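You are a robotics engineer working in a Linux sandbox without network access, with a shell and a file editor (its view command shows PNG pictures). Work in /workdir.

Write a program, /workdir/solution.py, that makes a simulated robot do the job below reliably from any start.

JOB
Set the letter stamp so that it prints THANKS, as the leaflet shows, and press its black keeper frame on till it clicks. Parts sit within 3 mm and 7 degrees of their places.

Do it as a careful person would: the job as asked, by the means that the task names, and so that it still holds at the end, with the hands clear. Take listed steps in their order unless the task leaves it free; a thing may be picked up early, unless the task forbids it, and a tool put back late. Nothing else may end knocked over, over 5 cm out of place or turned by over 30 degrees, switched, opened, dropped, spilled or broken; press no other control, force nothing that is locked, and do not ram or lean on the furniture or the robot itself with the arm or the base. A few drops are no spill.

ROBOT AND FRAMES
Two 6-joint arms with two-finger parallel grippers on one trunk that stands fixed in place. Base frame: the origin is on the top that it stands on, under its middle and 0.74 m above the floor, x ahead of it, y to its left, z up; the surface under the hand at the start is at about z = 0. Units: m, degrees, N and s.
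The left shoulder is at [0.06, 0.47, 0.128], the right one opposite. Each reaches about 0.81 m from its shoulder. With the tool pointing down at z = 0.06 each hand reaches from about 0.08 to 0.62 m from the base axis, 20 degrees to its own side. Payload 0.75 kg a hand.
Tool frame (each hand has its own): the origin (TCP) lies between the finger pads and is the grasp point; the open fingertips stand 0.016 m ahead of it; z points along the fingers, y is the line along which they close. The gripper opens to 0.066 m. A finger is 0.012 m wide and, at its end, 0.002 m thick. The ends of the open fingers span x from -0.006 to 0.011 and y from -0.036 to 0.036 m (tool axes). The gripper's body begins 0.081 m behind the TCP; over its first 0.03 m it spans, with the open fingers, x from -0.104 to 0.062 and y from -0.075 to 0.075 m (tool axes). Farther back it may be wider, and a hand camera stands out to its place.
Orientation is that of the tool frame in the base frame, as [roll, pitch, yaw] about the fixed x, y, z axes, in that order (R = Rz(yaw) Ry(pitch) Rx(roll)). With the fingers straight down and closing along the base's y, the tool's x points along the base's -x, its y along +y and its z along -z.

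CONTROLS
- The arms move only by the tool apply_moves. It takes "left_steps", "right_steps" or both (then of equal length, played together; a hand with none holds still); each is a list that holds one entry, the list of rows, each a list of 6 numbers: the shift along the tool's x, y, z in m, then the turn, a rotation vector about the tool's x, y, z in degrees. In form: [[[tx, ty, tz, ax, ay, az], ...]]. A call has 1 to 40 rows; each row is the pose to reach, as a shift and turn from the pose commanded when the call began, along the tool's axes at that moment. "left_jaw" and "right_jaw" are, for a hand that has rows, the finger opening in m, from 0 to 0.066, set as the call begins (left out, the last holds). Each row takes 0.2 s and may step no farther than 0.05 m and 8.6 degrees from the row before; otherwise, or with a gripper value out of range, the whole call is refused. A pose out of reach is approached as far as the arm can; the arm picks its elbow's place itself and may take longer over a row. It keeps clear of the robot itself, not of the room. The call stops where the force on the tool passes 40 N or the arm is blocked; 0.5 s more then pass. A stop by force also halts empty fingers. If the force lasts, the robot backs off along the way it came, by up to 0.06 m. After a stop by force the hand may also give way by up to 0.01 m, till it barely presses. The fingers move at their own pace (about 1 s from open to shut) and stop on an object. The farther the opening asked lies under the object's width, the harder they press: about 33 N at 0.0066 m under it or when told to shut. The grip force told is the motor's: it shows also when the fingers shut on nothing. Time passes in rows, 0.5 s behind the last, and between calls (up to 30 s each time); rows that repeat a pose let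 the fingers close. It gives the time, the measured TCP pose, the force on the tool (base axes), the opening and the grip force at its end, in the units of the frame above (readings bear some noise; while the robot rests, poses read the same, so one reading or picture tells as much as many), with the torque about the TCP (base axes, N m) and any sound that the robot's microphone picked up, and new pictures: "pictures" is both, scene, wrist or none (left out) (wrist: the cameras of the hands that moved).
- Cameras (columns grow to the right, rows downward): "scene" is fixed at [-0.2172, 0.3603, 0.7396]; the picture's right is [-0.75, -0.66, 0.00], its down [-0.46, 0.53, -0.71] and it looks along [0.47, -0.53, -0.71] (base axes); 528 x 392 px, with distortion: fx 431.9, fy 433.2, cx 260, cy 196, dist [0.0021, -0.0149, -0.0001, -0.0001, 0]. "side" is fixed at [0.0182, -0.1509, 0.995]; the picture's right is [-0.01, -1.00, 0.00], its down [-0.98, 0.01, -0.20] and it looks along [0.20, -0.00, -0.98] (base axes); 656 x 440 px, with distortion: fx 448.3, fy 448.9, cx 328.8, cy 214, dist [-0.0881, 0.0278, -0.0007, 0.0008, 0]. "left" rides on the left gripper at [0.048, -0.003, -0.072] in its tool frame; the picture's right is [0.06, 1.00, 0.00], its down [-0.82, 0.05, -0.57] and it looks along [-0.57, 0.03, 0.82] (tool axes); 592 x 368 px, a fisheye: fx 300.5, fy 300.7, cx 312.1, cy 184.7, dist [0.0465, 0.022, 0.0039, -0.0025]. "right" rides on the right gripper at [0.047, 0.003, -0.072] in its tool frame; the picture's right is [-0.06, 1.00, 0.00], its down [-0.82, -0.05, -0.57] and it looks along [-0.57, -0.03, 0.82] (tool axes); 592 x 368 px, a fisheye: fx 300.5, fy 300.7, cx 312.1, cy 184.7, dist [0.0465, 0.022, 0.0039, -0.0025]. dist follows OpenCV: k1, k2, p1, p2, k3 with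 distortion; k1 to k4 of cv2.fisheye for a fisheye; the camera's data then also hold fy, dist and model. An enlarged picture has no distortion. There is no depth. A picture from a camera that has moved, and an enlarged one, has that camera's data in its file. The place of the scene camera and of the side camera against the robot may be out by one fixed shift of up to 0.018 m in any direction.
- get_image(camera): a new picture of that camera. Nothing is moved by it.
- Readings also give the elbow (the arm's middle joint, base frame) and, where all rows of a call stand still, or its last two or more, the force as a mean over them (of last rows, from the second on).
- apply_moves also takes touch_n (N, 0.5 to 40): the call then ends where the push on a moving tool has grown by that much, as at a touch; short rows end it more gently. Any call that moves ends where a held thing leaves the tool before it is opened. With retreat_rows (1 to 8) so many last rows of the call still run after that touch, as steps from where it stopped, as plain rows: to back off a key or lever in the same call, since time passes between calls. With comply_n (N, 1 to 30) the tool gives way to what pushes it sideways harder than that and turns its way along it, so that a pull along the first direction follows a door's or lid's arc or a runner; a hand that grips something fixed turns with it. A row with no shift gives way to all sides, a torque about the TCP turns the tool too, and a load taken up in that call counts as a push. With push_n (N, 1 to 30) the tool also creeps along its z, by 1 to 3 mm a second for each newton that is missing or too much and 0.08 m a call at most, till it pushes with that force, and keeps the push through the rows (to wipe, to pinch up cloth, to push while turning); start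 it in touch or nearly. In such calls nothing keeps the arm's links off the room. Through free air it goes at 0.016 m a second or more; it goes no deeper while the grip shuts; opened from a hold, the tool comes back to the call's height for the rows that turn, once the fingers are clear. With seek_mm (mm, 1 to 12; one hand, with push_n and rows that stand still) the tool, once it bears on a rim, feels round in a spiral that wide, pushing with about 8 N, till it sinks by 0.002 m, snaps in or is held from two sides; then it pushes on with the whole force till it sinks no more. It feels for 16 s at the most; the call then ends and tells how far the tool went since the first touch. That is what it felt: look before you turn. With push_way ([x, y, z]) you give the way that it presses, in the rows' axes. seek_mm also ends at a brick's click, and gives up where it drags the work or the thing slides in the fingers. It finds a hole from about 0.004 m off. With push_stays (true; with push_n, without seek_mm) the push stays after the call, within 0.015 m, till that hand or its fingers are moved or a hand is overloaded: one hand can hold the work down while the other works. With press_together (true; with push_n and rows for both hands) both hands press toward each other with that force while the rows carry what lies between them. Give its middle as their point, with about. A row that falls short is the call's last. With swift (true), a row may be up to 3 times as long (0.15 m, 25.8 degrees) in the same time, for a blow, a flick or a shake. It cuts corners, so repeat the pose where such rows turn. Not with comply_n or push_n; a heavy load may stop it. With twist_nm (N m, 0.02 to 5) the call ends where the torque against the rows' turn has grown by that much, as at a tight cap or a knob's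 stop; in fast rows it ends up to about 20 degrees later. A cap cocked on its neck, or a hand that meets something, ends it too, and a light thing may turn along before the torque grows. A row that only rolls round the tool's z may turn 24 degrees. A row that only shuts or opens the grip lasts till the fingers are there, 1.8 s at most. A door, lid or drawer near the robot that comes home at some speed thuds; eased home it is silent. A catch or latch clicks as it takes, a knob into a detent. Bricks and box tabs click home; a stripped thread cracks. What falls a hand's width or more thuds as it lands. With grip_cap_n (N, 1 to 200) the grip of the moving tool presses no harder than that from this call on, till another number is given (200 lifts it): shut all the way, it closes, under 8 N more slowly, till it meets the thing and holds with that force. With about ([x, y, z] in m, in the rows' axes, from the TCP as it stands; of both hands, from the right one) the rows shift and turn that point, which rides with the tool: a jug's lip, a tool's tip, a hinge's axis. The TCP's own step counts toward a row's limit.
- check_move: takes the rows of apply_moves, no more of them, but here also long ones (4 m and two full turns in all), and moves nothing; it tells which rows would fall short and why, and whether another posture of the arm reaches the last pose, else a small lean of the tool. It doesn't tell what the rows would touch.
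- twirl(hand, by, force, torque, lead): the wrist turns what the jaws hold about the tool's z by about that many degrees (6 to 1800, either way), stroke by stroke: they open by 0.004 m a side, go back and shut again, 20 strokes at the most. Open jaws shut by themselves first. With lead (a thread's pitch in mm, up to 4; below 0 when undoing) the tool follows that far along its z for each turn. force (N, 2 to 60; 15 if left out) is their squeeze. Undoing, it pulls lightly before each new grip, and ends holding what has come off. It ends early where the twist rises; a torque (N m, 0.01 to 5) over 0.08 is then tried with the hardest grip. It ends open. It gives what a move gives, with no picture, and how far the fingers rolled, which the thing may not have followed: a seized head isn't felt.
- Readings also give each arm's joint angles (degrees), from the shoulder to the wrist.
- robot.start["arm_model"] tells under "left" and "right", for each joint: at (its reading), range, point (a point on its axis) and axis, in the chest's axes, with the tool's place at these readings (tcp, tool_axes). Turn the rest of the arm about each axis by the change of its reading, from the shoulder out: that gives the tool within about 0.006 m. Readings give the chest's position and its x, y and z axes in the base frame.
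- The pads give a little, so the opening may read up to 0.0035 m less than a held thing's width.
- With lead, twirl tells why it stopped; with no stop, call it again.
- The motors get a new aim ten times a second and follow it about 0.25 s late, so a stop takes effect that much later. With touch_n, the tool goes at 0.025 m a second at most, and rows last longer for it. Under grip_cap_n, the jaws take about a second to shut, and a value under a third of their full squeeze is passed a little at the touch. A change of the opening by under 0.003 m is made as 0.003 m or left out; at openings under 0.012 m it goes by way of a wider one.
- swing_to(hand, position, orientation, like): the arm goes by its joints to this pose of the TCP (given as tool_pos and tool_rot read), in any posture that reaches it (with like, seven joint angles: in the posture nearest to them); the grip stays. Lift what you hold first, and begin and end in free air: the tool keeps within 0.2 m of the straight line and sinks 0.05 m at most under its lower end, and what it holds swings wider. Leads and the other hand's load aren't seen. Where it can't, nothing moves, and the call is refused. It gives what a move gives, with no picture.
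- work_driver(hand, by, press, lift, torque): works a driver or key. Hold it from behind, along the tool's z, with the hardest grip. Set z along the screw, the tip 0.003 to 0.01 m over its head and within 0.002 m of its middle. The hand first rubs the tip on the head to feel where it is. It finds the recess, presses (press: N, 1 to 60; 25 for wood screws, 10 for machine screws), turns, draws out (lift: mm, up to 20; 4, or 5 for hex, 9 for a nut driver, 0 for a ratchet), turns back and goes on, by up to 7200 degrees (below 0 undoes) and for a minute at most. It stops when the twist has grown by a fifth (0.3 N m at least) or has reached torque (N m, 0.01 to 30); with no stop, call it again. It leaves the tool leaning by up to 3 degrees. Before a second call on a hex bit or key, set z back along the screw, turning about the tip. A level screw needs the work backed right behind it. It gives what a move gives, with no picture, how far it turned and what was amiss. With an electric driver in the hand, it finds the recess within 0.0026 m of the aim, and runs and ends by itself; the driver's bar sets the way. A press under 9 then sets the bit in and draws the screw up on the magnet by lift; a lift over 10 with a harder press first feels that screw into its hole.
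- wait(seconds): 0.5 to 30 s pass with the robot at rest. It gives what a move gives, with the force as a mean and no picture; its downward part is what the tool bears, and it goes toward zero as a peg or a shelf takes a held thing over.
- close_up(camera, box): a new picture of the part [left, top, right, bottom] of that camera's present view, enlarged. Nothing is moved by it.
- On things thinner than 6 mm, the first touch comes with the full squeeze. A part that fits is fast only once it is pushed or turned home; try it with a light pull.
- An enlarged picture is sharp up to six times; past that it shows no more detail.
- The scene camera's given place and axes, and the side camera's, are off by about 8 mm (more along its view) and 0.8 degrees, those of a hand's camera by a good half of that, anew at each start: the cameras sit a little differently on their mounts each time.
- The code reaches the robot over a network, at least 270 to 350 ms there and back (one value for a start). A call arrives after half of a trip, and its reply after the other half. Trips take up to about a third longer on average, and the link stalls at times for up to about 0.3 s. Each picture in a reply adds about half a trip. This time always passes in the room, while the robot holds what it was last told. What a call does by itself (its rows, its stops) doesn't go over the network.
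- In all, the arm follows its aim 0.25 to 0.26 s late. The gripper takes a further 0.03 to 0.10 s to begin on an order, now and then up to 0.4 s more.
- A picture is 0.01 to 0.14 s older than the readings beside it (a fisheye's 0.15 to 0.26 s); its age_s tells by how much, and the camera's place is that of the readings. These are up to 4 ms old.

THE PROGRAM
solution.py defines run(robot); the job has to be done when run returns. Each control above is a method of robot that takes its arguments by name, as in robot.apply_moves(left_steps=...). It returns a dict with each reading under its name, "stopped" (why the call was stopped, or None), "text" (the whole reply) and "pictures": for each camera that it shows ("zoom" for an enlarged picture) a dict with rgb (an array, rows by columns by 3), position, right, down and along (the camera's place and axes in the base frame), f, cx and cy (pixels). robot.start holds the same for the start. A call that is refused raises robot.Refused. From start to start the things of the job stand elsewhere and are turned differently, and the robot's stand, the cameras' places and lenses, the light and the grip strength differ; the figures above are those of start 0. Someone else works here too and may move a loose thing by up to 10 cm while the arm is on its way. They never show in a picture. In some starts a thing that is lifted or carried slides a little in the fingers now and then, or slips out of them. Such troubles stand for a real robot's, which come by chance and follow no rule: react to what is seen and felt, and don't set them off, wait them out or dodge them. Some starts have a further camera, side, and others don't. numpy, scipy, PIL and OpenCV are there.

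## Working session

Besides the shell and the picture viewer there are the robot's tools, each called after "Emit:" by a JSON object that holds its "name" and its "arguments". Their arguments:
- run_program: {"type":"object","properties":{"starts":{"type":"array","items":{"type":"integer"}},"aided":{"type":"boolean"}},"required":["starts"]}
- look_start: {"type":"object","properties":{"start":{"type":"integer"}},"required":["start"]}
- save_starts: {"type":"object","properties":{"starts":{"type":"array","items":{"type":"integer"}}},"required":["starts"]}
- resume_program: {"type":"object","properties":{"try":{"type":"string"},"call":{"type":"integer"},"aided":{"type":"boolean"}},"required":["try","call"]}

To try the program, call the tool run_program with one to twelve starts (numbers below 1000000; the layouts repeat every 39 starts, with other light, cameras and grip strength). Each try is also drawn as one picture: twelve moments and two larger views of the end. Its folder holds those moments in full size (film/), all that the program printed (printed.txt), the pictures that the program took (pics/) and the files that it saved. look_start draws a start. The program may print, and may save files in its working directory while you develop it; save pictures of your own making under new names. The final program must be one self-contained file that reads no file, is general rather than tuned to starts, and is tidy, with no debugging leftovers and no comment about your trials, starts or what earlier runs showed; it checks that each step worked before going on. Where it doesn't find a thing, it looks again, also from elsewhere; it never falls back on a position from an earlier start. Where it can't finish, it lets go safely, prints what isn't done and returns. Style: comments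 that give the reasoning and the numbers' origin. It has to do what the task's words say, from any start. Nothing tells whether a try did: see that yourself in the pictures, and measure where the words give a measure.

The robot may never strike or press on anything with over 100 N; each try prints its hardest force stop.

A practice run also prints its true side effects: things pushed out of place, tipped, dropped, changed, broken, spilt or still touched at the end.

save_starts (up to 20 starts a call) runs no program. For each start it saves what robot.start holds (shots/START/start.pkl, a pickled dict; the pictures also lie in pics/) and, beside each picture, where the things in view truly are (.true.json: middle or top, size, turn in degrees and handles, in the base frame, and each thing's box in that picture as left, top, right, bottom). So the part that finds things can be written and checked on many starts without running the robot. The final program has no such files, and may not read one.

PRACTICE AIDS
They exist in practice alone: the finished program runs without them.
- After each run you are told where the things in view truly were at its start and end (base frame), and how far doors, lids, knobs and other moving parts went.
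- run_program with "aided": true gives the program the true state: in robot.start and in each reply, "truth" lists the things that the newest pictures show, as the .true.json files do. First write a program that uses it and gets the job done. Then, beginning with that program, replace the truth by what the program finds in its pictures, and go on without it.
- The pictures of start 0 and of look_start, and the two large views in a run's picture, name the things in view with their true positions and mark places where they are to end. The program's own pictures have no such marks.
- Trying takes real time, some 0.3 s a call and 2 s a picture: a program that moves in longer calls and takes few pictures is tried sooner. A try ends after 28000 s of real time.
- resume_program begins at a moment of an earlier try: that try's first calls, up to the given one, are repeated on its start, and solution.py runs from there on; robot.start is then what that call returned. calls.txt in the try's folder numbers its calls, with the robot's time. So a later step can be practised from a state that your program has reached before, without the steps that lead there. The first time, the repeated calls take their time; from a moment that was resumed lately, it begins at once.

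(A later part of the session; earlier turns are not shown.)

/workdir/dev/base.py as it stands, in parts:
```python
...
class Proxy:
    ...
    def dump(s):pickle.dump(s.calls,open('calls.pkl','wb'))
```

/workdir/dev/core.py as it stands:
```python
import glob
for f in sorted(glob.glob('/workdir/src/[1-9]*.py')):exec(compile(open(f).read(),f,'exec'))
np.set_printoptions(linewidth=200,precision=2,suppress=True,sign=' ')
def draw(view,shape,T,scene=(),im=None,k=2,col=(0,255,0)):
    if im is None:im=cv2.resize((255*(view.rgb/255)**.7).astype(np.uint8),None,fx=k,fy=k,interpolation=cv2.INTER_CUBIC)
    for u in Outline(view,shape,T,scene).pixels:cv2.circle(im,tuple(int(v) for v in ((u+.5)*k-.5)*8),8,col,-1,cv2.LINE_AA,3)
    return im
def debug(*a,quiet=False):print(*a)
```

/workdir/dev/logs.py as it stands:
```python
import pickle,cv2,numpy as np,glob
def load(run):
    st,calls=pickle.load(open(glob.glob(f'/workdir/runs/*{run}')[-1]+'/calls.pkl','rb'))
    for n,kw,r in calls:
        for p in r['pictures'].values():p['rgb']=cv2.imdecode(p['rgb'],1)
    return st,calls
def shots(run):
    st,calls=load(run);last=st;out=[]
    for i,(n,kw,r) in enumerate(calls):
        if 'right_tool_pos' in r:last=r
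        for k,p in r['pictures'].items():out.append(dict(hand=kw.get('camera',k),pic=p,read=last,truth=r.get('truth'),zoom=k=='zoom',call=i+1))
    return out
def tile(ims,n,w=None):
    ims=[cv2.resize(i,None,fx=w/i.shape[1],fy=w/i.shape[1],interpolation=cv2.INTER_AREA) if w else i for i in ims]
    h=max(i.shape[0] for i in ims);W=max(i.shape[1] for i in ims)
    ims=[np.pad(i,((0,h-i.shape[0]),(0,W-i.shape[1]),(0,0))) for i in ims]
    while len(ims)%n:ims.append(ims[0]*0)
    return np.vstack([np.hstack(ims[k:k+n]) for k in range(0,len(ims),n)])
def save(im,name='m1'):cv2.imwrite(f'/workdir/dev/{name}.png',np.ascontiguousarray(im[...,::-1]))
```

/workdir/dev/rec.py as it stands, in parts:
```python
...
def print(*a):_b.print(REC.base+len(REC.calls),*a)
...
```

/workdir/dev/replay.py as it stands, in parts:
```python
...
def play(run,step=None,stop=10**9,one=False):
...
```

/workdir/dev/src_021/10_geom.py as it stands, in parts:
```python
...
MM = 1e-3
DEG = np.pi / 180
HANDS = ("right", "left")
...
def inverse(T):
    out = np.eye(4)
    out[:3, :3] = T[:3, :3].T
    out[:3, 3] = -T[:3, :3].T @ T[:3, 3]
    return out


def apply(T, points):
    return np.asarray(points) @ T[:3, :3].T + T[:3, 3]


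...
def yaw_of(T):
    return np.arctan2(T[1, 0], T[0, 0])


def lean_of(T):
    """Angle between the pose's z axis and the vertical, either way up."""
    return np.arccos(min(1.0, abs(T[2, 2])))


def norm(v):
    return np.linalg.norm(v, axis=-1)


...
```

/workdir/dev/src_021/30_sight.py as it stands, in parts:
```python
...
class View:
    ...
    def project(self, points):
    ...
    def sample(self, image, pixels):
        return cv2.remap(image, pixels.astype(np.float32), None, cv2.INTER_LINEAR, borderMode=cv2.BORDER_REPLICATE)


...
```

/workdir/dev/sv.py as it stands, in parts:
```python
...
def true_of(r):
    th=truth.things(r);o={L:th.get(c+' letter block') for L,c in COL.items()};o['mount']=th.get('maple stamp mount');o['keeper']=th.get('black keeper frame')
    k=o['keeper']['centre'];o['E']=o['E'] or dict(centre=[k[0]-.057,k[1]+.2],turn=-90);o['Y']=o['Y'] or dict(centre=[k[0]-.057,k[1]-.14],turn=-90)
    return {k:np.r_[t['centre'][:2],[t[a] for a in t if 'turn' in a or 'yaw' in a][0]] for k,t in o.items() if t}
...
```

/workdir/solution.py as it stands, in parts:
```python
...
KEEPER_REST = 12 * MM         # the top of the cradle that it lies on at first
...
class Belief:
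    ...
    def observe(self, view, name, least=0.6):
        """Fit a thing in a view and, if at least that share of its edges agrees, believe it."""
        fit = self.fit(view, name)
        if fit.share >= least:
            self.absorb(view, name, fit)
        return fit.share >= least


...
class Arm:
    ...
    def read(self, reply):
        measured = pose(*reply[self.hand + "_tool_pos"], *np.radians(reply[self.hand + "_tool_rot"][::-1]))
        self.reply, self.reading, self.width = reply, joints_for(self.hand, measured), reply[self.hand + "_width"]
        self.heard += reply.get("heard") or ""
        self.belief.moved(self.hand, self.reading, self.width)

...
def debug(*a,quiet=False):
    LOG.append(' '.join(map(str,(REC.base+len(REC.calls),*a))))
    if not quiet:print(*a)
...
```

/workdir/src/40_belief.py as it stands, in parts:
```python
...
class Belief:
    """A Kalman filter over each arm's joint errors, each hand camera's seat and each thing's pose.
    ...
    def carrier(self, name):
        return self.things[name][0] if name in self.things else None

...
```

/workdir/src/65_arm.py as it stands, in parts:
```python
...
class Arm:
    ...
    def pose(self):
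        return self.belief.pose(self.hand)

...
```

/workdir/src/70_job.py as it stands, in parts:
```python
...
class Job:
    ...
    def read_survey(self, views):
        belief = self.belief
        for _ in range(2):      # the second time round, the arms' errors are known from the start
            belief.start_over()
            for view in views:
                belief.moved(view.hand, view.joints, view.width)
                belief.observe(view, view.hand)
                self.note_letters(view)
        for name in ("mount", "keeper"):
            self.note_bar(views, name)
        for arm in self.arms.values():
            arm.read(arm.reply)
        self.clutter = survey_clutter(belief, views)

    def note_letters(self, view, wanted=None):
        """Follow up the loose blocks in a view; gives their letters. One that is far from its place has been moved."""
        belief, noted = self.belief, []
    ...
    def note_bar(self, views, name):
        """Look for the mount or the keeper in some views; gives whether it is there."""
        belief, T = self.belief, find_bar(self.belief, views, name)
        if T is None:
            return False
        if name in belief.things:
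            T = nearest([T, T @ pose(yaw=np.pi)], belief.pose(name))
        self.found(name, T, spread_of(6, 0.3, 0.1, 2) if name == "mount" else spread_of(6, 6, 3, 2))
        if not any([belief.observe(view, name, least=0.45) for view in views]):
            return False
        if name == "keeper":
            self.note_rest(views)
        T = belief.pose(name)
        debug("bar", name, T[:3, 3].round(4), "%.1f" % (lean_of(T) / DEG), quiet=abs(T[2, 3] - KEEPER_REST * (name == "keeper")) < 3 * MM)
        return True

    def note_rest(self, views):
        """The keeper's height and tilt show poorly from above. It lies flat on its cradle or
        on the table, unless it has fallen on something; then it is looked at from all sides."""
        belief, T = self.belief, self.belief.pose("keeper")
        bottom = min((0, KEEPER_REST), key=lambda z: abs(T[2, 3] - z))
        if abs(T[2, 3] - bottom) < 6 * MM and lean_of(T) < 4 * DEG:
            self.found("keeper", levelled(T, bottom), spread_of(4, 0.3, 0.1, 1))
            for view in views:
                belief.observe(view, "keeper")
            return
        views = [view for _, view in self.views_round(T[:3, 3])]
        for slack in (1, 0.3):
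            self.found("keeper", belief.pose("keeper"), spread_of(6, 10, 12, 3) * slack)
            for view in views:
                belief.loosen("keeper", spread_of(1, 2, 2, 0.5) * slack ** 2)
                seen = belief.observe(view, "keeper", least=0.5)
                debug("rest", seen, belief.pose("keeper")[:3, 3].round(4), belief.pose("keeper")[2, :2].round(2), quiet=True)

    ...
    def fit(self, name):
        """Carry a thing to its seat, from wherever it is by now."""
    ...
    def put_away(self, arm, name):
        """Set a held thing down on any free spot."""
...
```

```bash
cd /workdir/dev; cat > sym.py <<'E'
from replay import *
import core,sys,os
core.debug=lambda *a,**k:None
core.print=lambda *a,**k:None
out=[]
for run in sys.argv[2:]:
    r=int(run.split('start')[1]);tr=true_of(r);done=set();ab=Belief.absorb;ch=Job.check_hold;pu=Job.pick_up;flip={}
    def pick(J,arm,name,grasp):
        if name in 'HNS' and name not in flip:
            T=J.belief.pose(name);d=(yaw_of(T)/DEG-tr[name][2]+180)%360-180
            flip[name]=None if norm(T[:2,3]-tr[name][:2])>.015 or 20<abs(d)<160 else abs(d)>90
        pu(J,arm,name,grasp)
    def absorb(B,view,name,fit):
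        if name in('H','N','S') and flip.get(name) is not None and view.lens.get('model')!='fisheye' and B.carrier(name) in HANDS and fit.share>.75:
            T=fit.pose;f=flip[name]
            if inverse(T)[0,3]<0:T=T@pose(yaw=np.pi);f=not f
            X,Y=np.meshgrid(np.arange(-90,91)*1e-4,np.arange(110,-111,-1)*1e-4)
            out.append((run,name,f,inverse(T)[:3,3],view.sample(view.rgb,view.project(apply(T,np.stack([X,Y,X*0+.030],-1))))))
        ab(B,view,name,fit)
    Belief.absorb=absorb;Job.pick_up=pick
    for step in 'HNS':play(run,step,one=True)
    Belief.absorb=ab;Job.pick_up=pu
pickle.dump(out,open(sys.argv[1],'wb'))
E
(python3 sym.py /tmp/s1.pkl 030_start15{6,7,8,9} 030_start160 & python3 sym.py /tmp/s2.pkl 030_start16{1,2,3,4,5}; wait) 2>&1 | tail
cat > sym2.py <<'E'
from logs import *
O=pickle.load(open('/tmp/s1.pkl','rb'))+pickle.load(open('/tmp/s2.pkl','rb'))
rows=[]
for L in 'HNS':
    M=[]
    for f in (False,True):
        ims=[(o[4]-np.percentile(o[4][30:-30,30:-30],5))/(np.percentile(o[4][30:-30,30:-30],95)-np.percentile(o[4][30:-30,30:-30],5)) for o in O if o[1]==L and o[2]==f]
        print(L,f,len(ims),len({o[0] for o in O if o[1]==L and o[2]==f}));M.append(np.mean(ims,0))
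    rows+=[cv2.resize((np.clip(m,0,1)*255).astype(np.uint8),None,fx=1.5,fy=1.5) for m in (M[0],M[1],.5+M[0]-M[1])]
save(np.hstack([np.vstack(rows[k:k+3]) for k in (0,3,6)]).transpose(0,1,2))
E
python3 sym2.py
```

```text
  File "/workdir/src/70_job.py", line 526, in do
    self.fit(step)
    ~~~~~~~~^^^^^^
  File "/workdir/src/70_job.py", line 447, in fit
    self.seat(arm, name, seat)
    ~~~~~~~~~^^^^^^^^^^^^^^^^^
  File "/workdir/src/70_job.py", line 396, in seat
    raise Setback(f"{name} did not go in")
core.Setback: S did not go in

H False 11 5
H True 9 5
N False 10 5
N True 7 4
S False 14 7
S True 6 3
```

View /workdir/dev/m1.png

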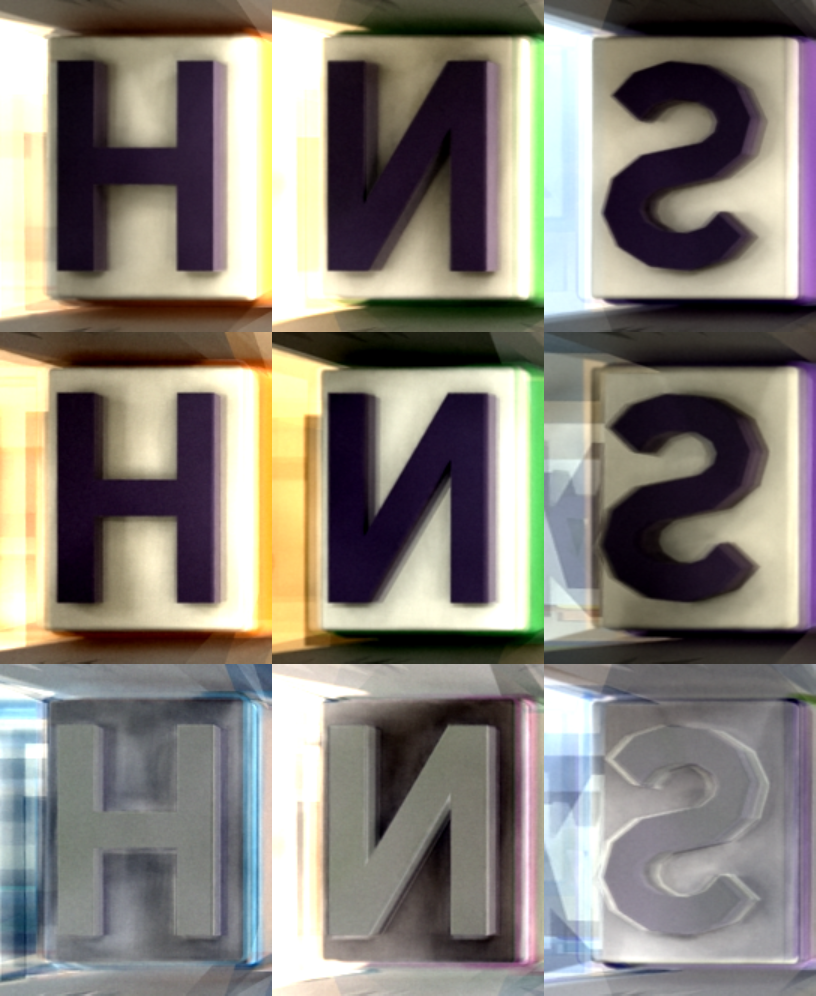

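```bash
cd /workdir; cat dev/ed.py; cp -r src dev/src_030; python3 - <<'E'
import sys;sys.path.insert(0,'dev')
from ed import rep
s=open('src/10_geom.py').read()
open('src/10_geom.py','w').write('''"""Set the letter stamp so that it prints THANKS, and press its keeper on.

A stamp prints mirrored, so the leaflet has the word run from right to left as seen from above:
first T, H and A, then N, K and S, then the keeper frame over them. The spare E and Y stay where they are.

The pockets leave under a millimetre of play, while the hands lie millimetres and degrees off their
readings. So everything goes by the hand cameras:

1. Both hands survey the table. The blocks are known by their letters, the mount and the keeper
   by their edges, and whatever else stands there becomes a height map to keep clear of.
2. Each thing is looked at again just before it is gripped, and carried to the mount; by way of
   a stop on the table if the other arm, or another grip, has to take over.
3. Over the mount, the held thing and its seat are measured in one picture, so that the arm's errors
   cancel. It is lowered gently, let go, and looked at once more.
4. The keeper is pressed, harder each time, till it is heard to snap.

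A thing that has been moved, has slid or has fallen is sought, stood up if need be, and taken anew.
"""
'''+s)
E
python3 - <<'E'
import re
p='/workdir/src/70_job.py';s=open(p).read()
def r(a,b):
    global s
    assert s.count(a)==1,a
    s=s.replace(a,b)
r('''        T = belief.pose(name)
        debug("bar", name, T[:3, 3].round(4), "%.1f" % (lean_of(T) / DEG), quiet=abs(T[2, 3] - KEEPER_REST * (name == "keeper")) < 3 * MM)
''','''        debug("bar", name, (T := belief.pose(name))[:3, 3].round(4), "%.1f" % (lean_of(T) / DEG), quiet=abs(T[2, 3] - KEEPER_REST * (name == "keeper")) < 3 * MM)
''')
r('''                seen = belief.observe(view, "keeper", least=0.5)
                debug("rest", seen, belief''','''                belief.observe(view, "keeper", least=0.5)
                debug("rest", belief''')
r('''        for arm in self.arms.values():
            with suppress(Setback, Unfinished):
                for name in arm.held:
                    self.put_away(arm, name)
            with suppress(Setback):
''','''        """Set down whatever is still held, and take the hands well clear."""
        for arm in self.arms.values():
            for _ in range(3):
                with suppress(Setback, Unfinished):
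                    for name in arm.held:
                        self.put_away(arm, name)
            with suppress(Setback):
''')
open(p,'w').write(s)
E
cat > dev/final.py <<'E'
"""Build the final solution.py: src without the debug lines."""
import glob,re,ast
s=''.join(open(f).read() for f in sorted(glob.glob('/workdir/src/[1-9]*.py')))
s=re.sub(r'(?m)^ *(if [^:\n]*:)?debug\(.*\n','',s)
assert 'debug' not in s
t=ast.parse(s)
names=[n.id for n in ast.walk(t) if isinstance(n,ast.Name) and isinstance(n.ctx,ast.Load)]+[n.attr for n in ast.walk(t) if isinstance(n,ast.Attribute) and isinstance(n.ctx,ast.Load)]
defs=[n.name for n in ast.walk(t) if isinstance(n,(ast.FunctionDef,ast.ClassDef))]+[n.id for n in ast.walk(t) if isinstance(n,ast.Name) and isinstance(n.ctx,ast.Store)]+[n.attr for n in ast.walk(t) if isinstance(n,ast.Attribute) and isinstance(n.ctx,ast.Store)]
print('unused:',sorted({d for d in defs if d not in names}))
for f in ast.walk(t):
    if isinstance(f,ast.FunctionDef):
        st={n.id for n in ast.walk(f) if isinstance(n,ast.Name) and isinstance(n.ctx,ast.Store)}|{a.arg for a in f.args.args}
        ld={n.id for n in ast.walk(f) if isinstance(n,ast.Name) and isinstance(n.ctx,ast.Load)}
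        if st-ld-{'_','self'}:print(f.name,st-ld-{'_','self'})
L=s.splitlines();print(len(L),'lines; longest',max(map(len,L)),'; over 130:',sum(len(l)>130 for l in L))
import sys
open(sys.argv[1] if sys.argv[1:] else '/workdir/solution.py','w').write(s)
E
python3 dev/final.py /tmp/final.py; sh dev/mk.sh
```

```text
def rep(f,*pairs):
    p='/workdir/src/'+f+'.py';s=open(p).read()
    for a,b in zip(pairs[::2],pairs[1::2]):
        if isinstance(a,tuple):
            i=s.index(a[0]);j=s.index(a[1],i) if a[1] else len(s);s=s[:i]+b+s[j:]
        else:
            assert s.count(a)==1,(f,a,s.count(a));s=s.replace(a,b)
    open(p,'w').write(s)
unused: ['_', 'run']
1814 lines; longest 144 ; over 130: 12
```

Emit:
{"name": "run_program", "arguments": {"starts": [166,167,168,169,170,171,172,173,174,175,176,177]}}

```text
start 166: the program ran to its end; ended at 428 s after 193 calls; force stops 0; side effects: none; picture: runs/031_start166/film.png
truly, at the start (base frame, m): maple stamp mount middle [0.178, 0.038, 0.016], turned 40.0 degrees; red letter block middle [0.193, -0.21, 0.015], turned 178.0 degrees; orange letter block middle [0.312, -0.111, 0.015], turned -167.0 degrees; yellow letter block middle [0.211, -0.102, 0.015], turned -42.0 degrees; green letter block middle [0.31, -0.353, 0.015], turned 28.0 degrees; blue letter block middle [0.048, -0.169, 0.015], turned 176.0 degrees; purple letter block middle [0.362, -0.259, 0.015], turned 1.0 degrees; black keeper frame middle [0.36, -0.06, 0.015], turned -90.0 degrees; treats chalkboard middle [0.375, 0.37, 0.072], turned -90.0 degrees; terrazzo sign foot middle [0.28, 0.54, 0.016], turned -90.0 degrees; white ball finial middle [0.245, 0.38, 0.011], turned -90.0 degrees; leaflet middle [0.594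, 0.63, 0.133], turned -90.0 degrees; white ball finial middle [0.245, 0.322, 0.011], turned -90.0 degrees; grooved post middle [0.317, 0.725, 0.08], turned 0.0 degrees; grooved post middle [0.253, 0.725, 0.08], turned 0.0 degrees; teal letter block middle [0.303, -0.2, 0.015], turned -90.0 degrees
truly, at the end (base frame, m): maple stamp mount middle [0.174, 0.042, 0.016], turned 40.0 degrees; red letter block middle [0.133, 0.006, 0.031], turned -140.0 degrees; orange letter block middle [0.15, 0.021, 0.031], turned 40.0 degrees; yellow letter block middle [0.166, 0.035, 0.031], turned -140.0 degrees; green letter block middle [0.183, 0.049, 0.031], turned 40.0 degrees; blue letter block middle [0.2, 0.063, 0.031], turned -140.0 degrees; purple letter block middle [0.217, 0.077, 0.031], turned 40.0 degrees; black keeper frame middle [0.174, 0.042, 0.028], turned 40.0 degrees; treats chalkboard middle [0.375, 0.37, 0.072], turned -90.0 degrees; white ball finial middle [0.245, 0.38, 0.011], turned -90.0 degrees; white ball finial middle [0.245, 0.322, 0.011], turned -90.0 degrees; terrazzo sign foot middle [0.28, 0.54, 0.016], turned -90.0 degrees; teal letter block middle [0.303, -0.2, 0.015], turned -90.0 degrees; pink letter block middle [0.303, 0.14, 0.015], turned -90.0 degrees; grooved post middle [0.317, 0.725, 0.08], turned 0.0 degrees; grooved post middle [0.253, 0.725, 0.08], turned 0.0 degrees
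27 moved Y [ 0.316 -0.229] 0.93
110 after True [-0.1 -0.2 -2.3  0.   0.1 -0.3]
188 # apply_moves {'heard': 'snap'}
189 pressed right 0.004 25 [-1.1, -6.8, 24.1]
191 The stamp is set and its keeper has clicked.

start 167: the program ran to its end; ended at 506 s after 214 calls; force stops 0; side effects: none; picture: runs/031_start167/film.png
truly, at the start (base frame, m): maple stamp mount middle [0.153, 0.007, 0.016], turned -7.0 degrees; red letter block middle [0.311, -0.143, 0.015], turned 172.0 degrees; orange letter block middle [0.382, -0.185, 0.015], turned 50.0 degrees; yellow letter block middle [0.241, 0.119, 0.015], turned 41.0 degrees; green letter block middle [0.104, -0.272, 0.015], turned 133.0 degrees; blue letter block middle [0.255, 0.165, 0.015], turned -137.0 degrees; purple letter block middle [0.262, -0.069, 0.015], turned 163.0 degrees; black keeper frame middle [0.36, -0.06, 0.015], turned -90.0 degrees; treats chalkboard middle [0.375, 0.37, 0.072], turned -90.0 degrees; terrazzo sign foot middle [0.28, 0.54, 0.016], turned -90.0 degrees; leaflet middle [0.594, 0.63, 0.133], turned -90.0 degrees; white ball finial middle [0.245, 0.38, 0.011], turned -90.0 degrees; grooved post middle [0.317, 0.725, 0.08], turned 0.0 degrees; white ball finial middle [0.245, 0.322, 0.011], turned -90.0 degrees; teal letter block middle [0.303, -0.2, 0.015], turned -90.0 degrees; grooved post middle [0.253, 0.725, 0.08], turned 0.0 degrees
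truly, at the end (base frame, m): maple stamp mount middle [0.153, 0.002, 0.016], turned -9.0 degrees; red letter block middle [0.207, -0.006, 0.031], turned -9.0 degrees; orange letter block middle [0.186, -0.003, 0.031], turned 171.0 degrees; yellow letter block middle [0.164, 0.0, 0.031], turned -9.0 degrees; green letter block middle [0.142, 0.004, 0.031], turned 171.0 degrees; blue letter block middle [0.121, 0.007, 0.031], turned -9.0 degrees; purple letter block middle [0.099, 0.011, 0.031], turned 171.0 degrees; black keeper frame middle [0.153, 0.002, 0.028], turned 171.0 degrees; treats chalkboard middle [0.375, 0.37, 0.072], turned -90.0 degrees; white ball finial middle [0.245, 0.38, 0.011], turned -90.0 degrees; white ball finial middle [0.245, 0.322, 0.011], turned -90.0 degrees; terrazzo sign foot middle [0.28, 0.54, 0.016], turned -90.0 degrees; teal letter block middle [0.303, -0.2, 0.015], turned -90.0 degrees; pink letter block middle [0.303, 0.14, 0.015], turned -90.0 degrees; grooved post middle [0.317, 0.725, 0.08], turned 0.0 degrees; leaflet middle [0.582, -0.137, 0.133], turned -85.0 degrees
59 slide [ 0.2  0.1 -2.1 -0.2 -0.1 -0.2]
93 N right 2.7 
96 N: N is not where it was
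98 moved N [ 0.127 -0.339] 0.89
98 N right 6.8 [ 0.15 -0.16  0.  ]
209 # apply_moves {'heard': 'snap'}
210 pressed right 0.004 25 [0.3, -3.1, 25.2]
212 The stamp is set and its keeper has clicked.

start 168: the program ran to its end; ended at 819 s after 303 calls; force stops 0; side effects: none; picture: runs/031_start168/film.png
truly, at the start (base frame, m): maple stamp mount middle [0.205, 0.187, 0.016], turned -162.0 degrees; red letter block middle [0.153, -0.213, 0.015], turned 32.0 degrees; orange letter block middle [0.197, -0.207, 0.015], turned 23.0 degrees; yellow letter block middle [0.063, -0.14, 0.015], turned -150.0 degrees; green letter block middle [0.236, -0.16, 0.015], turned -7.0 degrees; blue letter block middle [0.375, -0.156, 0.015], turned -159.0 degrees; purple letter block middle [0.172, -0.155, 0.015], turned 129.0 degrees; black keeper frame middle [0.31, -0.11, 0.015], turned -90.0 degrees; pink letter block middle [0.253, 0.09, 0.015], turned -90.0 degrees; teal letter block middle [0.253, -0.25, 0.015], turned -90.0 degrees; leaflet middle [0.543, -0.016, 0.133], turned -83.0 degrees; treats chalkboard middle [0.325, 0.32, 0.072], turned -90.0 degrees; white ball finial middle [0.195, 0.272, 0.011], turned -90.0 degrees; white ball finial middle [0.195, 0.33, 0.011], turned -90.0 degrees
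truly, at the end (base frame, m): maple stamp mount middle [0.205, 0.188, 0.016], turned -162.0 degrees; red letter block middle [0.153, 0.171, 0.031], turned -162.0 degrees; orange letter block middle [0.174, 0.178, 0.031], turned -162.0 degrees; yellow letter block middle [0.194, 0.184, 0.031], turned -162.0 degrees; green letter block middle [0.215, 0.191, 0.031], turned 18.0 degrees; blue letter block middle [0.237, 0.198, 0.031], turned -162.0 degrees; purple letter block middle [0.258, 0.205, 0.031], turned -162.0 degrees; black keeper frame middle [0.205, 0.188, 0.028], turned 18.0 degrees; treats chalkboard middle [0.325, 0.32, 0.072], turned -90.0 degrees; terrazzo sign foot middle [0.23, 0.49, 0.016], turned -90.0 degrees; white ball finial middle [0.195, 0.33, 0.011], turned -90.0 degrees; teal letter block middle [0.253, -0.25, 0.015], turned -90.0 degrees; white ball finial middle [0.195, 0.272, 0.011], turned -90.0 degrees; grooved post middle [0.267, 0.675, 0.08], turned 0.0 degrees; grooved post middle [0.203, 0.675, 0.08], turned 0.0 degrees; leaflet middle [0.544, 0.58, 0.133], turned -90.0 degrees
27 T right 3.0 [ 0.15 -0.05  0.  ]
57 hold 0.88 15
66 H right 3.0 [ 0.15 -0.05  0.  ]
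73 H: the fingers closed to 0 mm on H
73 H right 3.0 [ 0.15 -0.05  0.  ]
75 H: H is not where it was
77 moved H [ 0.269 -0.197] 0.92
77 H right 3.0 [ 0.15 -0.05  0.  ]
118 A right 4.0 [ 0.15 -0.05  0.  ]
163 N right 3.0 [ 0.15 -0.05  0.  ]
199 K right 4.0 [ 0.15 -0.05  0.  ]
235 S left 3.9 
256 keeper left 3.6 
267 slide [-3.   0.2 -3.6 -0.6 -0.2 -0. ]
298 # apply_moves {'heard': 'snap'}
299 pressed left 0.004 29 [-0.6, 2.3, 23.1]
301 The stamp is set and its keeper has clicked.

start 169: the program ran to its end; ended at 580 s after 229 calls; force stops 0; side effects: none; picture: runs/031_start169/film.png
truly, at the start (base frame, m): maple stamp mount middle [0.238, -0.145, 0.016], turned -83.0 degrees; red letter block middle [0.379, 0.195, 0.015], turned -83.0 degrees; orange letter block middle [0.395, -0.327, 0.015], turned -71.0 degrees; yellow letter block middle [0.352, 0.054, 0.015], turned -93.0 degrees; green letter block middle [0.229, 0.057, 0.015], turned 126.0 degrees; blue letter block middle [0.221, 0.162, 0.015], turned 113.0 degrees; purple letter block middle [0.162, 0.051, 0.015], turned 78.0 degrees; black keeper frame middle [0.36, -0.06, 0.015], turned -90.0 degrees; pink letter block middle [0.303, 0.14, 0.015], turned -90.0 degrees; teal letter block middle [0.303, -0.2, 0.015], turned -90.0 degrees; leaflet middle [0.582, 0.007, 0.133], turned -81.0 degrees; white ball finial middle [0.245, 0.322, 0.011], turned -90.0 degrees; treats chalkboard middle [0.375, 0.37, 0.072], turned -90.0 degrees; white ball finial middle [0.245, 0.38, 0.011], turned -90.0 degrees
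truly, at the end (base frame, m): maple stamp mount middle [0.237, -0.145, 0.016], turned -83.0 degrees; red letter block middle [0.23, -0.091, 0.031], turned 97.0 degrees; orange letter block middle [0.233, -0.112, 0.031], turned 97.0 degrees; yellow letter block middle [0.235, -0.134, 0.031], turned 97.0 degrees; green letter block middle [0.238, -0.156, 0.031], turned 97.0 degrees; blue letter block middle [0.241, -0.178, 0.031], turned 97.0 degrees; purple letter block middle [0.243, -0.2, 0.031], turned -83.0 degrees; black keeper frame middle [0.237, -0.145, 0.028], turned -83.0 degrees; treats chalkboard middle [0.375, 0.37, 0.072], turned -90.0 degrees; white ball finial middle [0.245, 0.38, 0.011], turned -90.0 degrees; white ball finial middle [0.245, 0.322, 0.011], turned -90.0 degrees; terrazzo sign foot middle [0.28, 0.54, 0.016], turned -90.0 degrees; teal letter block middle [0.303, -0.2, 0.015], turned -90.0 degrees; pink letter block middle [0.303, 0.14, 0.015], turned -90.0 degrees; grooved post middle [0.317, 0.725, 0.08], turned 0.0 degrees; grooved post middle [0.253, 0.725, 0.08], turned 0.0 degrees
79 A right 2.3 
122 K left 3.0 [ 0.15 -0.05  0.  ]
224 # apply_moves {'heard': 'snap'}
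225 pressed right 0.004 25 [-0.5, -0.4, 22.0]
227 The stamp is set and its keeper has clicked.

start 170: the program ran to its end; ended at 482 s after 204 calls; force stops 0; side effects: none; picture: runs/031_start170/film.png
truly, at the start (base frame, m): maple stamp mount middle [0.155, -0.236, 0.016], turned -136.0 degrees; red letter block middle [0.415, -0.08, 0.015], turned -90.0 degrees; orange letter block middle [0.418, -0.261, 0.015], turned 39.0 degrees; yellow letter block middle [0.089, 0.069, 0.015], turned -170.0 degrees; green letter block middle [0.162, -0.058, 0.015], turned 75.0 degrees; blue letter block middle [0.308, -0.035, 0.015], turned -124.0 degrees; purple letter block middle [0.249, -0.05, 0.015], turned -152.0 degrees; black keeper frame middle [0.362, -0.06, 0.015], turned -89.0 degrees; treats chalkboard middle [0.375, 0.37, 0.072], turned -90.0 degrees; terrazzo sign foot middle [0.28, 0.54, 0.016], turned -90.0 degrees; white ball finial middle [0.245, 0.38, 0.011], turned -90.0 degrees; leaflet middle [0.594, 0.63, 0.133], turned -90.0 degrees; white ball finial middle [0.245, 0.322, 0.011], turned -90.0 degrees; grooved post middle [0.317, 0.725, 0.08], turned 0.0 degrees; teal letter block middle [0.303, -0.2, 0.015], turned -90.0 degrees; grooved post middle [0.253, 0.725, 0.08], turned 0.0 degrees
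truly, at the end (base frame, m): maple stamp mount middle [0.154, -0.236, 0.016], turned -136.0 degrees; red letter block middle [0.194, -0.198, 0.031], turned 44.0 degrees; orange letter block middle [0.178, -0.213, 0.031], turned 44.0 degrees; yellow letter block middle [0.162, -0.229, 0.031], turned 44.0 degrees; green letter block middle [0.146, -0.244, 0.031], turned -136.0 degrees; blue letter block middle [0.13, -0.259, 0.031], turned 44.0 degrees; purple letter block middle [0.114, -0.274, 0.031], turned 44.0 degrees; black keeper frame middle [0.154, -0.236, 0.028], turned -136.0 degrees; treats chalkboard middle [0.375, 0.37, 0.072], turned -90.0 degrees; white ball finial middle [0.245, 0.38, 0.011], turned -90.0 degrees; white ball finial middle [0.245, 0.322, 0.011], turned -90.0 degrees; terrazzo sign foot middle [0.28, 0.54, 0.016], turned -90.0 degrees; teal letter block middle [0.303, -0.2, 0.015], turned -90.0 degrees; pink letter block middle [0.303, 0.14, 0.015], turned -90.0 degrees; grooved post middle [0.317, 0.725, 0.08], turned 0.0 degrees; leaflet middle [0.554, -0.122, 0.133], turned -90.0 degrees
199 # apply_moves {'heard': 'snap'}
200 pressed right 0.004 21 [-0.9, -1.1, 20.1]
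202 The stamp is set and its keeper has clicked.

start 171: the program ran to its end; ended at 592 s after 239 calls; force stops 0; side effects: none; picture: runs/031_start171/film.png
truly, at the start (base frame, m): maple stamp mount middle [0.281, -0.032, 0.016], turned -95.0 degrees; red letter block middle [0.148, 0.03, 0.015], turned 112.0 degrees; orange letter block middle [0.165, -0.124, 0.015], turned 1.0 degrees; yellow letter block middle [0.163, -0.174, 0.015], turned 21.0 degrees; green letter block middle [0.036, -0.199, 0.015], turned 130.0 degrees; blue letter block middle [0.197, -0.229, 0.015], turned -126.0 degrees; purple letter block middle [0.341, 0.241, 0.015], turned 71.0 degrees; black keeper frame middle [0.36, -0.06, 0.015], turned -90.0 degrees; pink letter block middle [0.303, 0.14, 0.015], turned -90.0 degrees; teal letter block middle [0.303, -0.2, 0.015], turned -90.0 degrees; leaflet middle [0.524, -0.115, 0.133], turned -87.0 degrees; treats chalkboard middle [0.375, 0.37, 0.072], turned -90.0 degrees; white ball finial middle [0.245, 0.322, 0.011], turned -90.0 degrees; white ball finial middle [0.245, 0.38, 0.011], turned -90.0 degrees
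truly, at the end (base frame, m): maple stamp mount middle [0.28, -0.037, 0.016], turned -96.0 degrees; red letter block middle [0.285, 0.017, 0.031], turned 84.0 degrees; orange letter block middle [0.283, -0.005, 0.031], turned -96.0 degrees; yellow letter block middle [0.281, -0.027, 0.031], turned 84.0 degrees; green letter block middle [0.279, -0.048, 0.031], turned -96.0 degrees; blue letter block middle [0.277, -0.07, 0.031], turned 84.0 degrees; purple letter block middle [0.274, -0.092, 0.031], turned -96.0 degrees; black keeper frame middle [0.28, -0.037, 0.028], turned -96.0 degrees; treats chalkboard middle [0.375, 0.37, 0.072], turned -90.0 degrees; white ball finial middle [0.245, 0.38, 0.011], turned -90.0 degrees; white ball finial middle [0.245, 0.322, 0.011], turned -90.0 degrees; terrazzo sign foot middle [0.28, 0.54, 0.016], turned -90.0 degrees; teal letter block middle [0.303, -0.2, 0.015], turned -90.0 degrees; pink letter block middle [0.303, 0.14, 0.015], turned -90.0 degrees; leaflet middle [0.524, -0.115, 0.133], turned -87.0 degrees; grooved post middle [0.317, 0.725, 0.08], turned 0.0 degrees
63 hold 0.83 15
105 slide [-1.7 -0.3 -1.4 -0.1  0.8  0. ]
111 hold 0.67 0
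111 slide [ 0.8  0.4 -5.7  0.   1.3 -0.1]
158 S left 2.3 
170 slide [-0.4  0.1 -3.  -0.1  0.2  0.1]
178 nudged [-2.  -2.4  8.9 -0.5  1.6  0.2]
180 S: S did not go in
234 # apply_moves {'heard': 'snap'}
235 pressed right 0.004 21 [2.6, 4.3, 23.6]
237 The stamp is set and its keeper has clicked.

start 172: the program ran to its end; ended at 591 s after 257 calls; force stops 0; side effects: none; picture: runs/031_start172/film.png
truly, at the start (base frame, m): maple stamp mount middle [0.145, 0.053, 0.016], turned -7.0 degrees; red letter block middle [0.255, 0.147, 0.015], turned -14.0 degrees; orange letter block middle [0.348, -0.343, 0.015], turned 114.0 degrees; yellow letter block middle [0.3, 0.062, 0.015], turned -14.0 degrees; green letter block middle [0.345, -0.229, 0.015], turned -123.0 degrees; blue letter block middle [0.26, -0.221, 0.015], turned -119.0 degrees; purple letter block middle [0.281, -0.044, 0.015], turned -150.0 degrees; black keeper frame middle [0.36, -0.06, 0.015], turned -90.0 degrees; treats chalkboard middle [0.375, 0.37, 0.072], turned -90.0 degrees; terrazzo sign foot middle [0.28, 0.54, 0.016], turned -90.0 degrees; white ball finial middle [0.245, 0.38, 0.011], turned -90.0 degrees; leaflet middle [0.594, 0.63, 0.133], turned -90.0 degrees; grooved post middle [0.317, 0.725, 0.08], turned 0.0 degrees; white ball finial middle [0.245, 0.322, 0.011], turned -90.0 degrees; grooved post middle [0.253, 0.725, 0.08], turned 0.0 degrees; teal letter block middle [0.303, -0.2, 0.015], turned -90.0 degrees
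truly, at the end (base frame, m): maple stamp mount middle [0.144, 0.053, 0.016], turned -7.0 degrees; red letter block middle [0.089, 0.06, 0.031], turned 173.0 degrees; orange letter block middle [0.112, 0.057, 0.031], turned 173.0 degrees; yellow letter block middle [0.133, 0.054, 0.031], turned 173.0 degrees; green letter block middle [0.155, 0.052, 0.031], turned 173.0 degrees; blue letter block middle [0.177, 0.05, 0.031], turned 173.0 degrees; purple letter block middle [0.199, 0.046, 0.031], turned 173.0 degrees; black keeper frame middle [0.144, 0.053, 0.028], turned -7.0 degrees; treats chalkboard middle [0.375, 0.37, 0.072], turned -90.0 degrees; white ball finial middle [0.245, 0.38, 0.011], turned -90.0 degrees; white ball finial middle [0.245, 0.322, 0.011], turned -90.0 degrees; terrazzo sign foot middle [0.28, 0.54, 0.016], turned -90.0 degrees; teal letter block middle [0.303, -0.2, 0.015], turned -90.0 degrees; pink letter block middle [0.303, 0.14, 0.015], turned -90.0 degrees; leaflet middle [0.571, -0.142, 0.133], turned -89.0 degrees; grooved post middle [0.317, 0.725, 0.08], turned 0.0 degrees
27 moved Y [ 0.301 -0.202] 0.93
90 slide [-0.5 -0.3 -2.1 -0.4  1.9  0.2]
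102 nudged [ 0.3  0.9  7.5  0.5 -0.4  0.2]
104 A: A did not go in
115 nudged [ 0.2  0.1  7.3  0.2 -0.1  0. ]
117 A: A did not go in
167 K: the fingers closed to 0 mm on K
169 K: K is not where it was
171 moved K [ 0.18  -0.281] 0.95
252 # apply_moves {'heard': 'snap'}
253 pressed right -0.004 25 [-1.9, -4.0, 22.1]
255 The stamp is set and its keeper has clicked.

start 173: the program ran to its end; ended at 801 s after 307 calls; force stops 0; side effects: none; picture: runs/031_start173/film.png
truly, at the start (base frame, m): maple stamp mount middle [0.138, 0.215, 0.016], turned 163.0 degrees; red letter block middle [0.424, -0.128, 0.015], turned 176.0 degrees; orange letter block middle [0.418, -0.254, 0.015], turned -127.0 degrees; yellow letter block middle [0.082, 0.097, 0.015], turned -4.0 degrees; green letter block middle [0.223, -0.168, 0.015], turned -180.0 degrees; blue letter block middle [0.421, -0.185, 0.015], turned -5.0 degrees; purple letter block middle [0.44, -0.034, 0.015], turned 51.0 degrees; black keeper frame middle [0.36, -0.06, 0.015], turned -90.0 degrees; teal letter block middle [0.303, -0.2, 0.015], turned -90.0 degrees; pink letter block middle [0.303, 0.14, 0.015], turned -90.0 degrees; treats chalkboard middle [0.375, 0.37, 0.072], turned -90.0 degrees; leaflet middle [0.578, -0.013, 0.133], turned -90.0 degrees; white ball finial middle [0.245, 0.322, 0.011], turned -90.0 degrees; white ball finial middle [0.245, 0.38, 0.011], turned -90.0 degrees
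truly, at the end (base frame, m): maple stamp mount middle [0.138, 0.217, 0.016], turned 163.0 degrees; red letter block middle [0.085, 0.233, 0.031], turned 163.0 degrees; orange letter block middle [0.106, 0.226, 0.031], turned -17.0 degrees; yellow letter block middle [0.127, 0.22, 0.031], turned 163.0 degrees; green letter block middle [0.149, 0.214, 0.031], turned 163.0 degrees; blue letter block middle [0.17, 0.207, 0.031], turned 163.0 degrees; purple letter block middle [0.191, 0.201, 0.031], turned -17.0 degrees; black keeper frame middle [0.138, 0.217, 0.028], turned 163.0 degrees; treats chalkboard middle [0.375, 0.37, 0.072], turned -90.0 degrees; white ball finial middle [0.245, 0.38, 0.011], turned -90.0 degrees; white ball finial middle [0.245, 0.322, 0.011], turned -90.0 degrees; terrazzo sign foot middle [0.28, 0.54, 0.016], turned -90.0 degrees; teal letter block middle [0.303, -0.2, 0.015], turned -90.0 degrees; pink letter block middle [0.303, 0.14, 0.015], turned -90.0 degrees; grooved post middle [0.317, 0.725, 0.08], turned 0.0 degrees; grooved post middle [0.253, 0.725, 0.08], turned 0.0 degrees
31 T right 3.6 [ 0.15 -0.05  0.  ]
69 H right 3.3 [ 0.15 -0.05  0.  ]
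137 N right 3.0 [ 0.15 -0.05  0.  ]
169 nudged [0.3 2.1 3.4 0.4 0.1 0.2]
175 K right 4.0 [ 0.15 -0.05  0.  ]
222 S right 4.3 [ 0.15 -0.05  0.  ]
302 # apply_moves {'heard': 'snap'}
303 pressed left -0.004 29 [-0.8, -0.8, 20.9]
305 The stamp is set and its keeper has clicked.

start 174: the program ran to its end; ended at 452 s after 195 calls; force stops 0; side effects: none; picture: runs/031_start174/film.png
truly, at the start (base frame, m): maple stamp mount middle [0.117, -0.286, 0.016], turned -159.0 degrees; red letter block middle [0.259, -0.052, 0.015], turned 59.0 degrees; orange letter block middle [0.307, -0.351, 0.015], turned 169.0 degrees; yellow letter block middle [0.289, -0.003, 0.015], turned 111.0 degrees; green letter block middle [0.122, -0.1, 0.015], turned 38.0 degrees; blue letter block middle [0.279, -0.236, 0.015], turned -103.0 degrees; purple letter block middle [0.219, -0.148, 0.015], turned 168.0 degrees; black keeper frame middle [0.36, -0.16, 0.015], turned -90.0 degrees; grooved post middle [0.317, 0.625, 0.08], turned 0.0 degrees; terrazzo sign foot middle [0.28, 0.44, 0.016], turned -90.0 degrees; leaflet middle [0.594, 0.53, 0.133], turned -90.0 degrees; treats chalkboard middle [0.375, 0.27, 0.072], turned -90.0 degrees; grooved post middle [0.253, 0.625, 0.08], turned 0.0 degrees; white ball finial middle [0.245, 0.28, 0.011], turned -90.0 degrees; teal letter block middle [0.303, -0.3, 0.015], turned -90.0 degrees; white ball finial middle [0.245, 0.222, 0.011], turned -90.0 degrees
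truly, at the end (base frame, m): maple stamp mount middle [0.116, -0.288, 0.016], turned -159.0 degrees; red letter block middle [0.064, -0.308, 0.031], turned -159.0 degrees; orange letter block middle [0.085, -0.3, 0.031], turned -159.0 degrees; yellow letter block middle [0.105, -0.292, 0.031], turned -158.0 degrees; green letter block middle [0.126, -0.284, 0.031], turned 21.0 degrees; blue letter block middle [0.146, -0.276, 0.031], turned -159.0 degrees; purple letter block middle [0.167, -0.268, 0.031], turned -159.0 degrees; black keeper frame middle [0.116, -0.288, 0.028], turned -159.0 degrees; treats chalkboard middle [0.375, 0.27, 0.072], turned -90.0 degrees; terrazzo sign foot middle [0.28, 0.44, 0.016], turned -90.0 degrees; teal letter block middle [0.303, -0.3, 0.015], turned -90.0 degrees; white ball finial middle [0.245, 0.28, 0.011], turned -90.0 degrees; white ball finial middle [0.245, 0.222, 0.011], turned -90.0 degrees; grooved post middle [0.317, 0.625, 0.08], turned 0.0 degrees; grooved post middle [0.253, 0.625, 0.08], turned 0.0 degrees; leaflet middle [0.594, 0.53, 0.133], turned -90.0 degrees
27 T right 4.6 
40 slide [-0.9  0.1 -0.9 -0.2  2.7  0.3]
50 H right 2.9 
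82 slide [-0.4 -0.1 -2.5  0.2  0.3 -0. ]
92 N right 2.3 
152 keeper right 2.3 
190 # apply_moves {'heard': 'snap'}
191 pressed right -0.008 21 [1.2, 3.6, 20.0]
193 The stamp is set and its keeper has clicked.

start 175: the program ran to its end; ended at 542 s after 226 calls; force stops 0; side effects: none; picture: runs/031_start175/film.png
truly, at the start (base frame, m): maple stamp mount middle [0.155, -0.116, 0.016], turned -140.0 degrees; red letter block middle [0.42, 0.079, 0.015], turned -10.0 degrees; orange letter block middle [0.125, -0.226, 0.015], turned 17.0 degrees; yellow letter block middle [0.294, -0.12, 0.015], turned -118.0 degrees; green letter block middle [0.18, -0.263, 0.015], turned 80.0 degrees; blue letter block middle [0.287, -0.4, 0.015], turned -31.0 degrees; purple letter block middle [0.297, -0.068, 0.015], turned 99.0 degrees; black keeper frame middle [0.36, -0.11, 0.015], turned -90.0 degrees; treats chalkboard middle [0.375, 0.32, 0.072], turned -90.0 degrees; terrazzo sign foot middle [0.28, 0.49, 0.016], turned -90.0 degrees; teal letter block middle [0.303, -0.25, 0.015], turned -90.0 degrees; leaflet middle [0.594, 0.58, 0.133], turned -90.0 degrees; grooved post middle [0.317, 0.675, 0.08], turned 0.0 degrees; grooved post middle [0.253, 0.675, 0.08], turned 0.0 degrees; white ball finial middle [0.245, 0.33, 0.011], turned -90.0 degrees; white ball finial middle [0.245, 0.272, 0.011], turned -90.0 degrees
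truly, at the end (base frame, m): maple stamp mount middle [0.152, -0.118, 0.016], turned -141.0 degrees; red letter block middle [0.195, -0.083, 0.031], turned 39.0 degrees; orange letter block middle [0.178, -0.097, 0.031], turned -141.0 degrees; yellow letter block middle [0.161, -0.111, 0.031], turned 39.0 degrees; green letter block middle [0.143, -0.125, 0.031], turned -140.0 degrees; blue letter block middle [0.127, -0.139, 0.031], turned 39.0 degrees; purple letter block middle [0.109, -0.153, 0.031], turned -141.0 degrees; black keeper frame middle [0.152, -0.118, 0.028], turned -141.0 degrees; treats chalkboard middle [0.375, 0.32, 0.072], turned -90.0 degrees; white ball finial middle [0.245, 0.33, 0.011], turned -90.0 degrees; terrazzo sign foot middle [0.28, 0.49, 0.016], turned -90.0 degrees; white ball finial middle [0.245, 0.272, 0.011], turned -90.0 degrees; teal letter block middle [0.303, -0.25, 0.015], turned -90.0 degrees; grooved post middle [0.317, 0.675, 0.08], turned 0.0 degrees; grooved post middle [0.253, 0.675, 0.08], turned 0.0 degrees; pink letter block middle [0.303, 0.09, 0.015], turned -90.0 degrees
27 T left 2.6 
114 hold 0.79 19
221 # apply_moves {'heard': 'snap'}
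222 pressed right 0.004 25 [0.5, -1.1, 22.2]
224 The stamp is set and its keeper has clicked.

start 176: the program ran to its end; ended at 540 s after 219 calls; force stops 0; side effects: none; picture: runs/031_start176/film.png
truly, at the start (base frame, m): maple stamp mount middle [0.244, -0.022, 0.016], turned -97.0 degrees; red letter block middle [0.288, -0.14, 0.015], turned 62.0 degrees; orange letter block middle [0.2, -0.144, 0.015], turned -78.0 degrees; yellow letter block middle [0.157, 0.26, 0.015], turned -128.0 degrees; green letter block middle [0.262, -0.216, 0.015], turned 167.0 degrees; blue letter block middle [0.422, -0.201, 0.015], turned 36.0 degrees; purple letter block middle [0.376, -0.2, 0.015], turned 175.0 degrees; black keeper frame middle [0.36, -0.06, 0.015], turned -90.0 degrees; treats chalkboard middle [0.375, 0.37, 0.072], turned -90.0 degrees; teal letter block middle [0.303, -0.2, 0.015], turned -90.0 degrees; terrazzo sign foot middle [0.28, 0.54, 0.016], turned -90.0 degrees; leaflet middle [0.594, 0.63, 0.133], turned -90.0 degrees; white ball finial middle [0.245, 0.38, 0.011], turned -90.0 degrees; grooved post middle [0.317, 0.725, 0.08], turned 0.0 degrees; white ball finial middle [0.245, 0.322, 0.011], turned -90.0 degrees; grooved post middle [0.253, 0.725, 0.08], turned 0.0 degrees
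truly, at the end (base frame, m): maple stamp mount middle [0.245, -0.022, 0.016], turned -96.0 degrees; red letter block middle [0.25, 0.033, 0.031], turned 84.0 degrees; orange letter block middle [0.248, 0.011, 0.031], turned 84.0 degrees; yellow letter block middle [0.245, -0.011, 0.031], turned 84.0 degrees; green letter block middle [0.243, -0.033, 0.031], turned -96.0 degrees; blue letter block middle [0.241, -0.055, 0.031], turned 84.0 degrees; purple letter block middle [0.239, -0.077, 0.031], turned -96.0 degrees; black keeper frame middle [0.245, -0.022, 0.028], turned -96.0 degrees; treats chalkboard middle [0.375, 0.37, 0.072], turned -90.0 degrees; white ball finial middle [0.245, 0.38, 0.011], turned -90.0 degrees; white ball finial middle [0.245, 0.322, 0.011], turned -90.0 degrees; terrazzo sign foot middle [0.28, 0.54, 0.016], turned -90.0 degrees; teal letter block middle [0.303, -0.2, 0.015], turned -90.0 degrees; pink letter block middle [0.303, 0.14, 0.015], turned -90.0 degrees; grooved post middle [0.317, 0.725, 0.08], turned 0.0 degrees; grooved post middle [0.253, 0.725, 0.08], turned 0.0 degrees
104 N: N is not where it was
106 moved N [ 0.316 -0.251] 0.91
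214 # apply_moves {'heard': 'snap'}
215 pressed right 0.004 25 [-1.7, -0.9, 25.1]
217 The stamp is set and its keeper has clicked.

start 177: the program ran to its end; ended at 660 s after 281 calls; force stops 0; side effects: none; picture: runs/031_start177/film.png
truly, at the start (base frame, m): maple stamp mount middle [0.17, 0.043, 0.016], turned 8.0 degrees; red letter block middle [0.152, 0.16, 0.015], turned 55.0 degrees; orange letter block middle [0.173, -0.274, 0.015], turned -4.0 degrees; yellow letter block middle [0.211, 0.152, 0.015], turned -10.0 degrees; green letter block middle [0.125, -0.306, 0.015], turned 21.0 degrees; blue letter block middle [0.101, -0.049, 0.015], turned 49.0 degrees; purple letter block middle [0.36, -0.161, 0.015], turned -102.0 degrees; black keeper frame middle [0.31, -0.06, 0.015], turned -90.0 degrees; pink letter block middle [0.253, 0.14, 0.015], turned -90.0 degrees; teal letter block middle [0.253, -0.2, 0.015], turned -90.0 degrees; leaflet middle [0.557, -0.122, 0.133], turned -89.0 degrees; white ball finial middle [0.195, 0.322, 0.011], turned -90.0 degrees; treats chalkboard middle [0.325, 0.37, 0.072], turned -90.0 degrees; white ball finial middle [0.195, 0.38, 0.011], turned -90.0 degrees
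truly, at the end (base frame, m): maple stamp mount middle [0.172, 0.039, 0.016], turned 9.0 degrees; red letter block middle [0.226, 0.047, 0.031], turned 9.0 degrees; orange letter block middle [0.205, 0.044, 0.031], turned 9.0 degrees; yellow letter block middle [0.183, 0.041, 0.031], turned 9.0 degrees; green letter block middle [0.161, 0.037, 0.031], turned -170.0 degrees; blue letter block middle [0.139, 0.034, 0.031], turned 9.0 degrees; purple letter block middle [0.117, 0.03, 0.031], turned 9.0 degrees; black keeper frame middle [0.172, 0.039, 0.028], turned -171.0 degrees; treats chalkboard middle [0.325, 0.37, 0.072], turned -90.0 degrees; white ball finial middle [0.195, 0.38, 0.011], turned -90.0 degrees; white ball finial middle [0.195, 0.322, 0.011], turned -90.0 degrees; terrazzo sign foot middle [0.23, 0.54, 0.016], turned -90.0 degrees; teal letter block middle [0.253, -0.2, 0.015], turned -90.0 degrees; pink letter block middle [0.253, 0.14, 0.015], turned -90.0 degrees; grooved post middle [0.267, 0.725, 0.08], turned 0.0 degrees; leaflet middle [0.557, -0.122, 0.133], turned -89.0 degrees
59 H: the fingers closed to 0 mm on H
61 H: H is not where it was
63 moved H [ 0.256 -0.244] 0.90
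106 N right 2.7 
117 hold 0.64 3
117 slide [-0.5  0.4 -0.5  0.7  4.2 -0.1]
117 N: N has slid in the fingers
132 nudged [-1.4 -1.9 11.3 -0.7  0.7 -0.1]
134 N: N did not go in
144 nudged [-1.9 -2.3 11.3 -0.9  0.5  0.3]
146 N: N did not go in
156 hold 0.70 0
162 hold 0.69 0
170 nudged [-0.9 -1.7 11.2 -0.7  0.3 -0.1]
172 N: N did not go in
183 hold 0.65 0
183 slide [-1.1 -0.4 -2.8  0.2 -4.8 -0. ]
183 N: N has slid in the fingers
209 hold 0.70 0
219 after True [ 0.5 -0.2  2.   0.7  0.6 -0.2]
249 slide [ 0.3  0.1 -3.3 -0.4  0.  -0.2]
276 # apply_moves {'heard': 'snap'}
277 pressed right 0.004 25 [0.9, 3.5, 25.2]
279 The stamp is set and its keeper has clicked.
```

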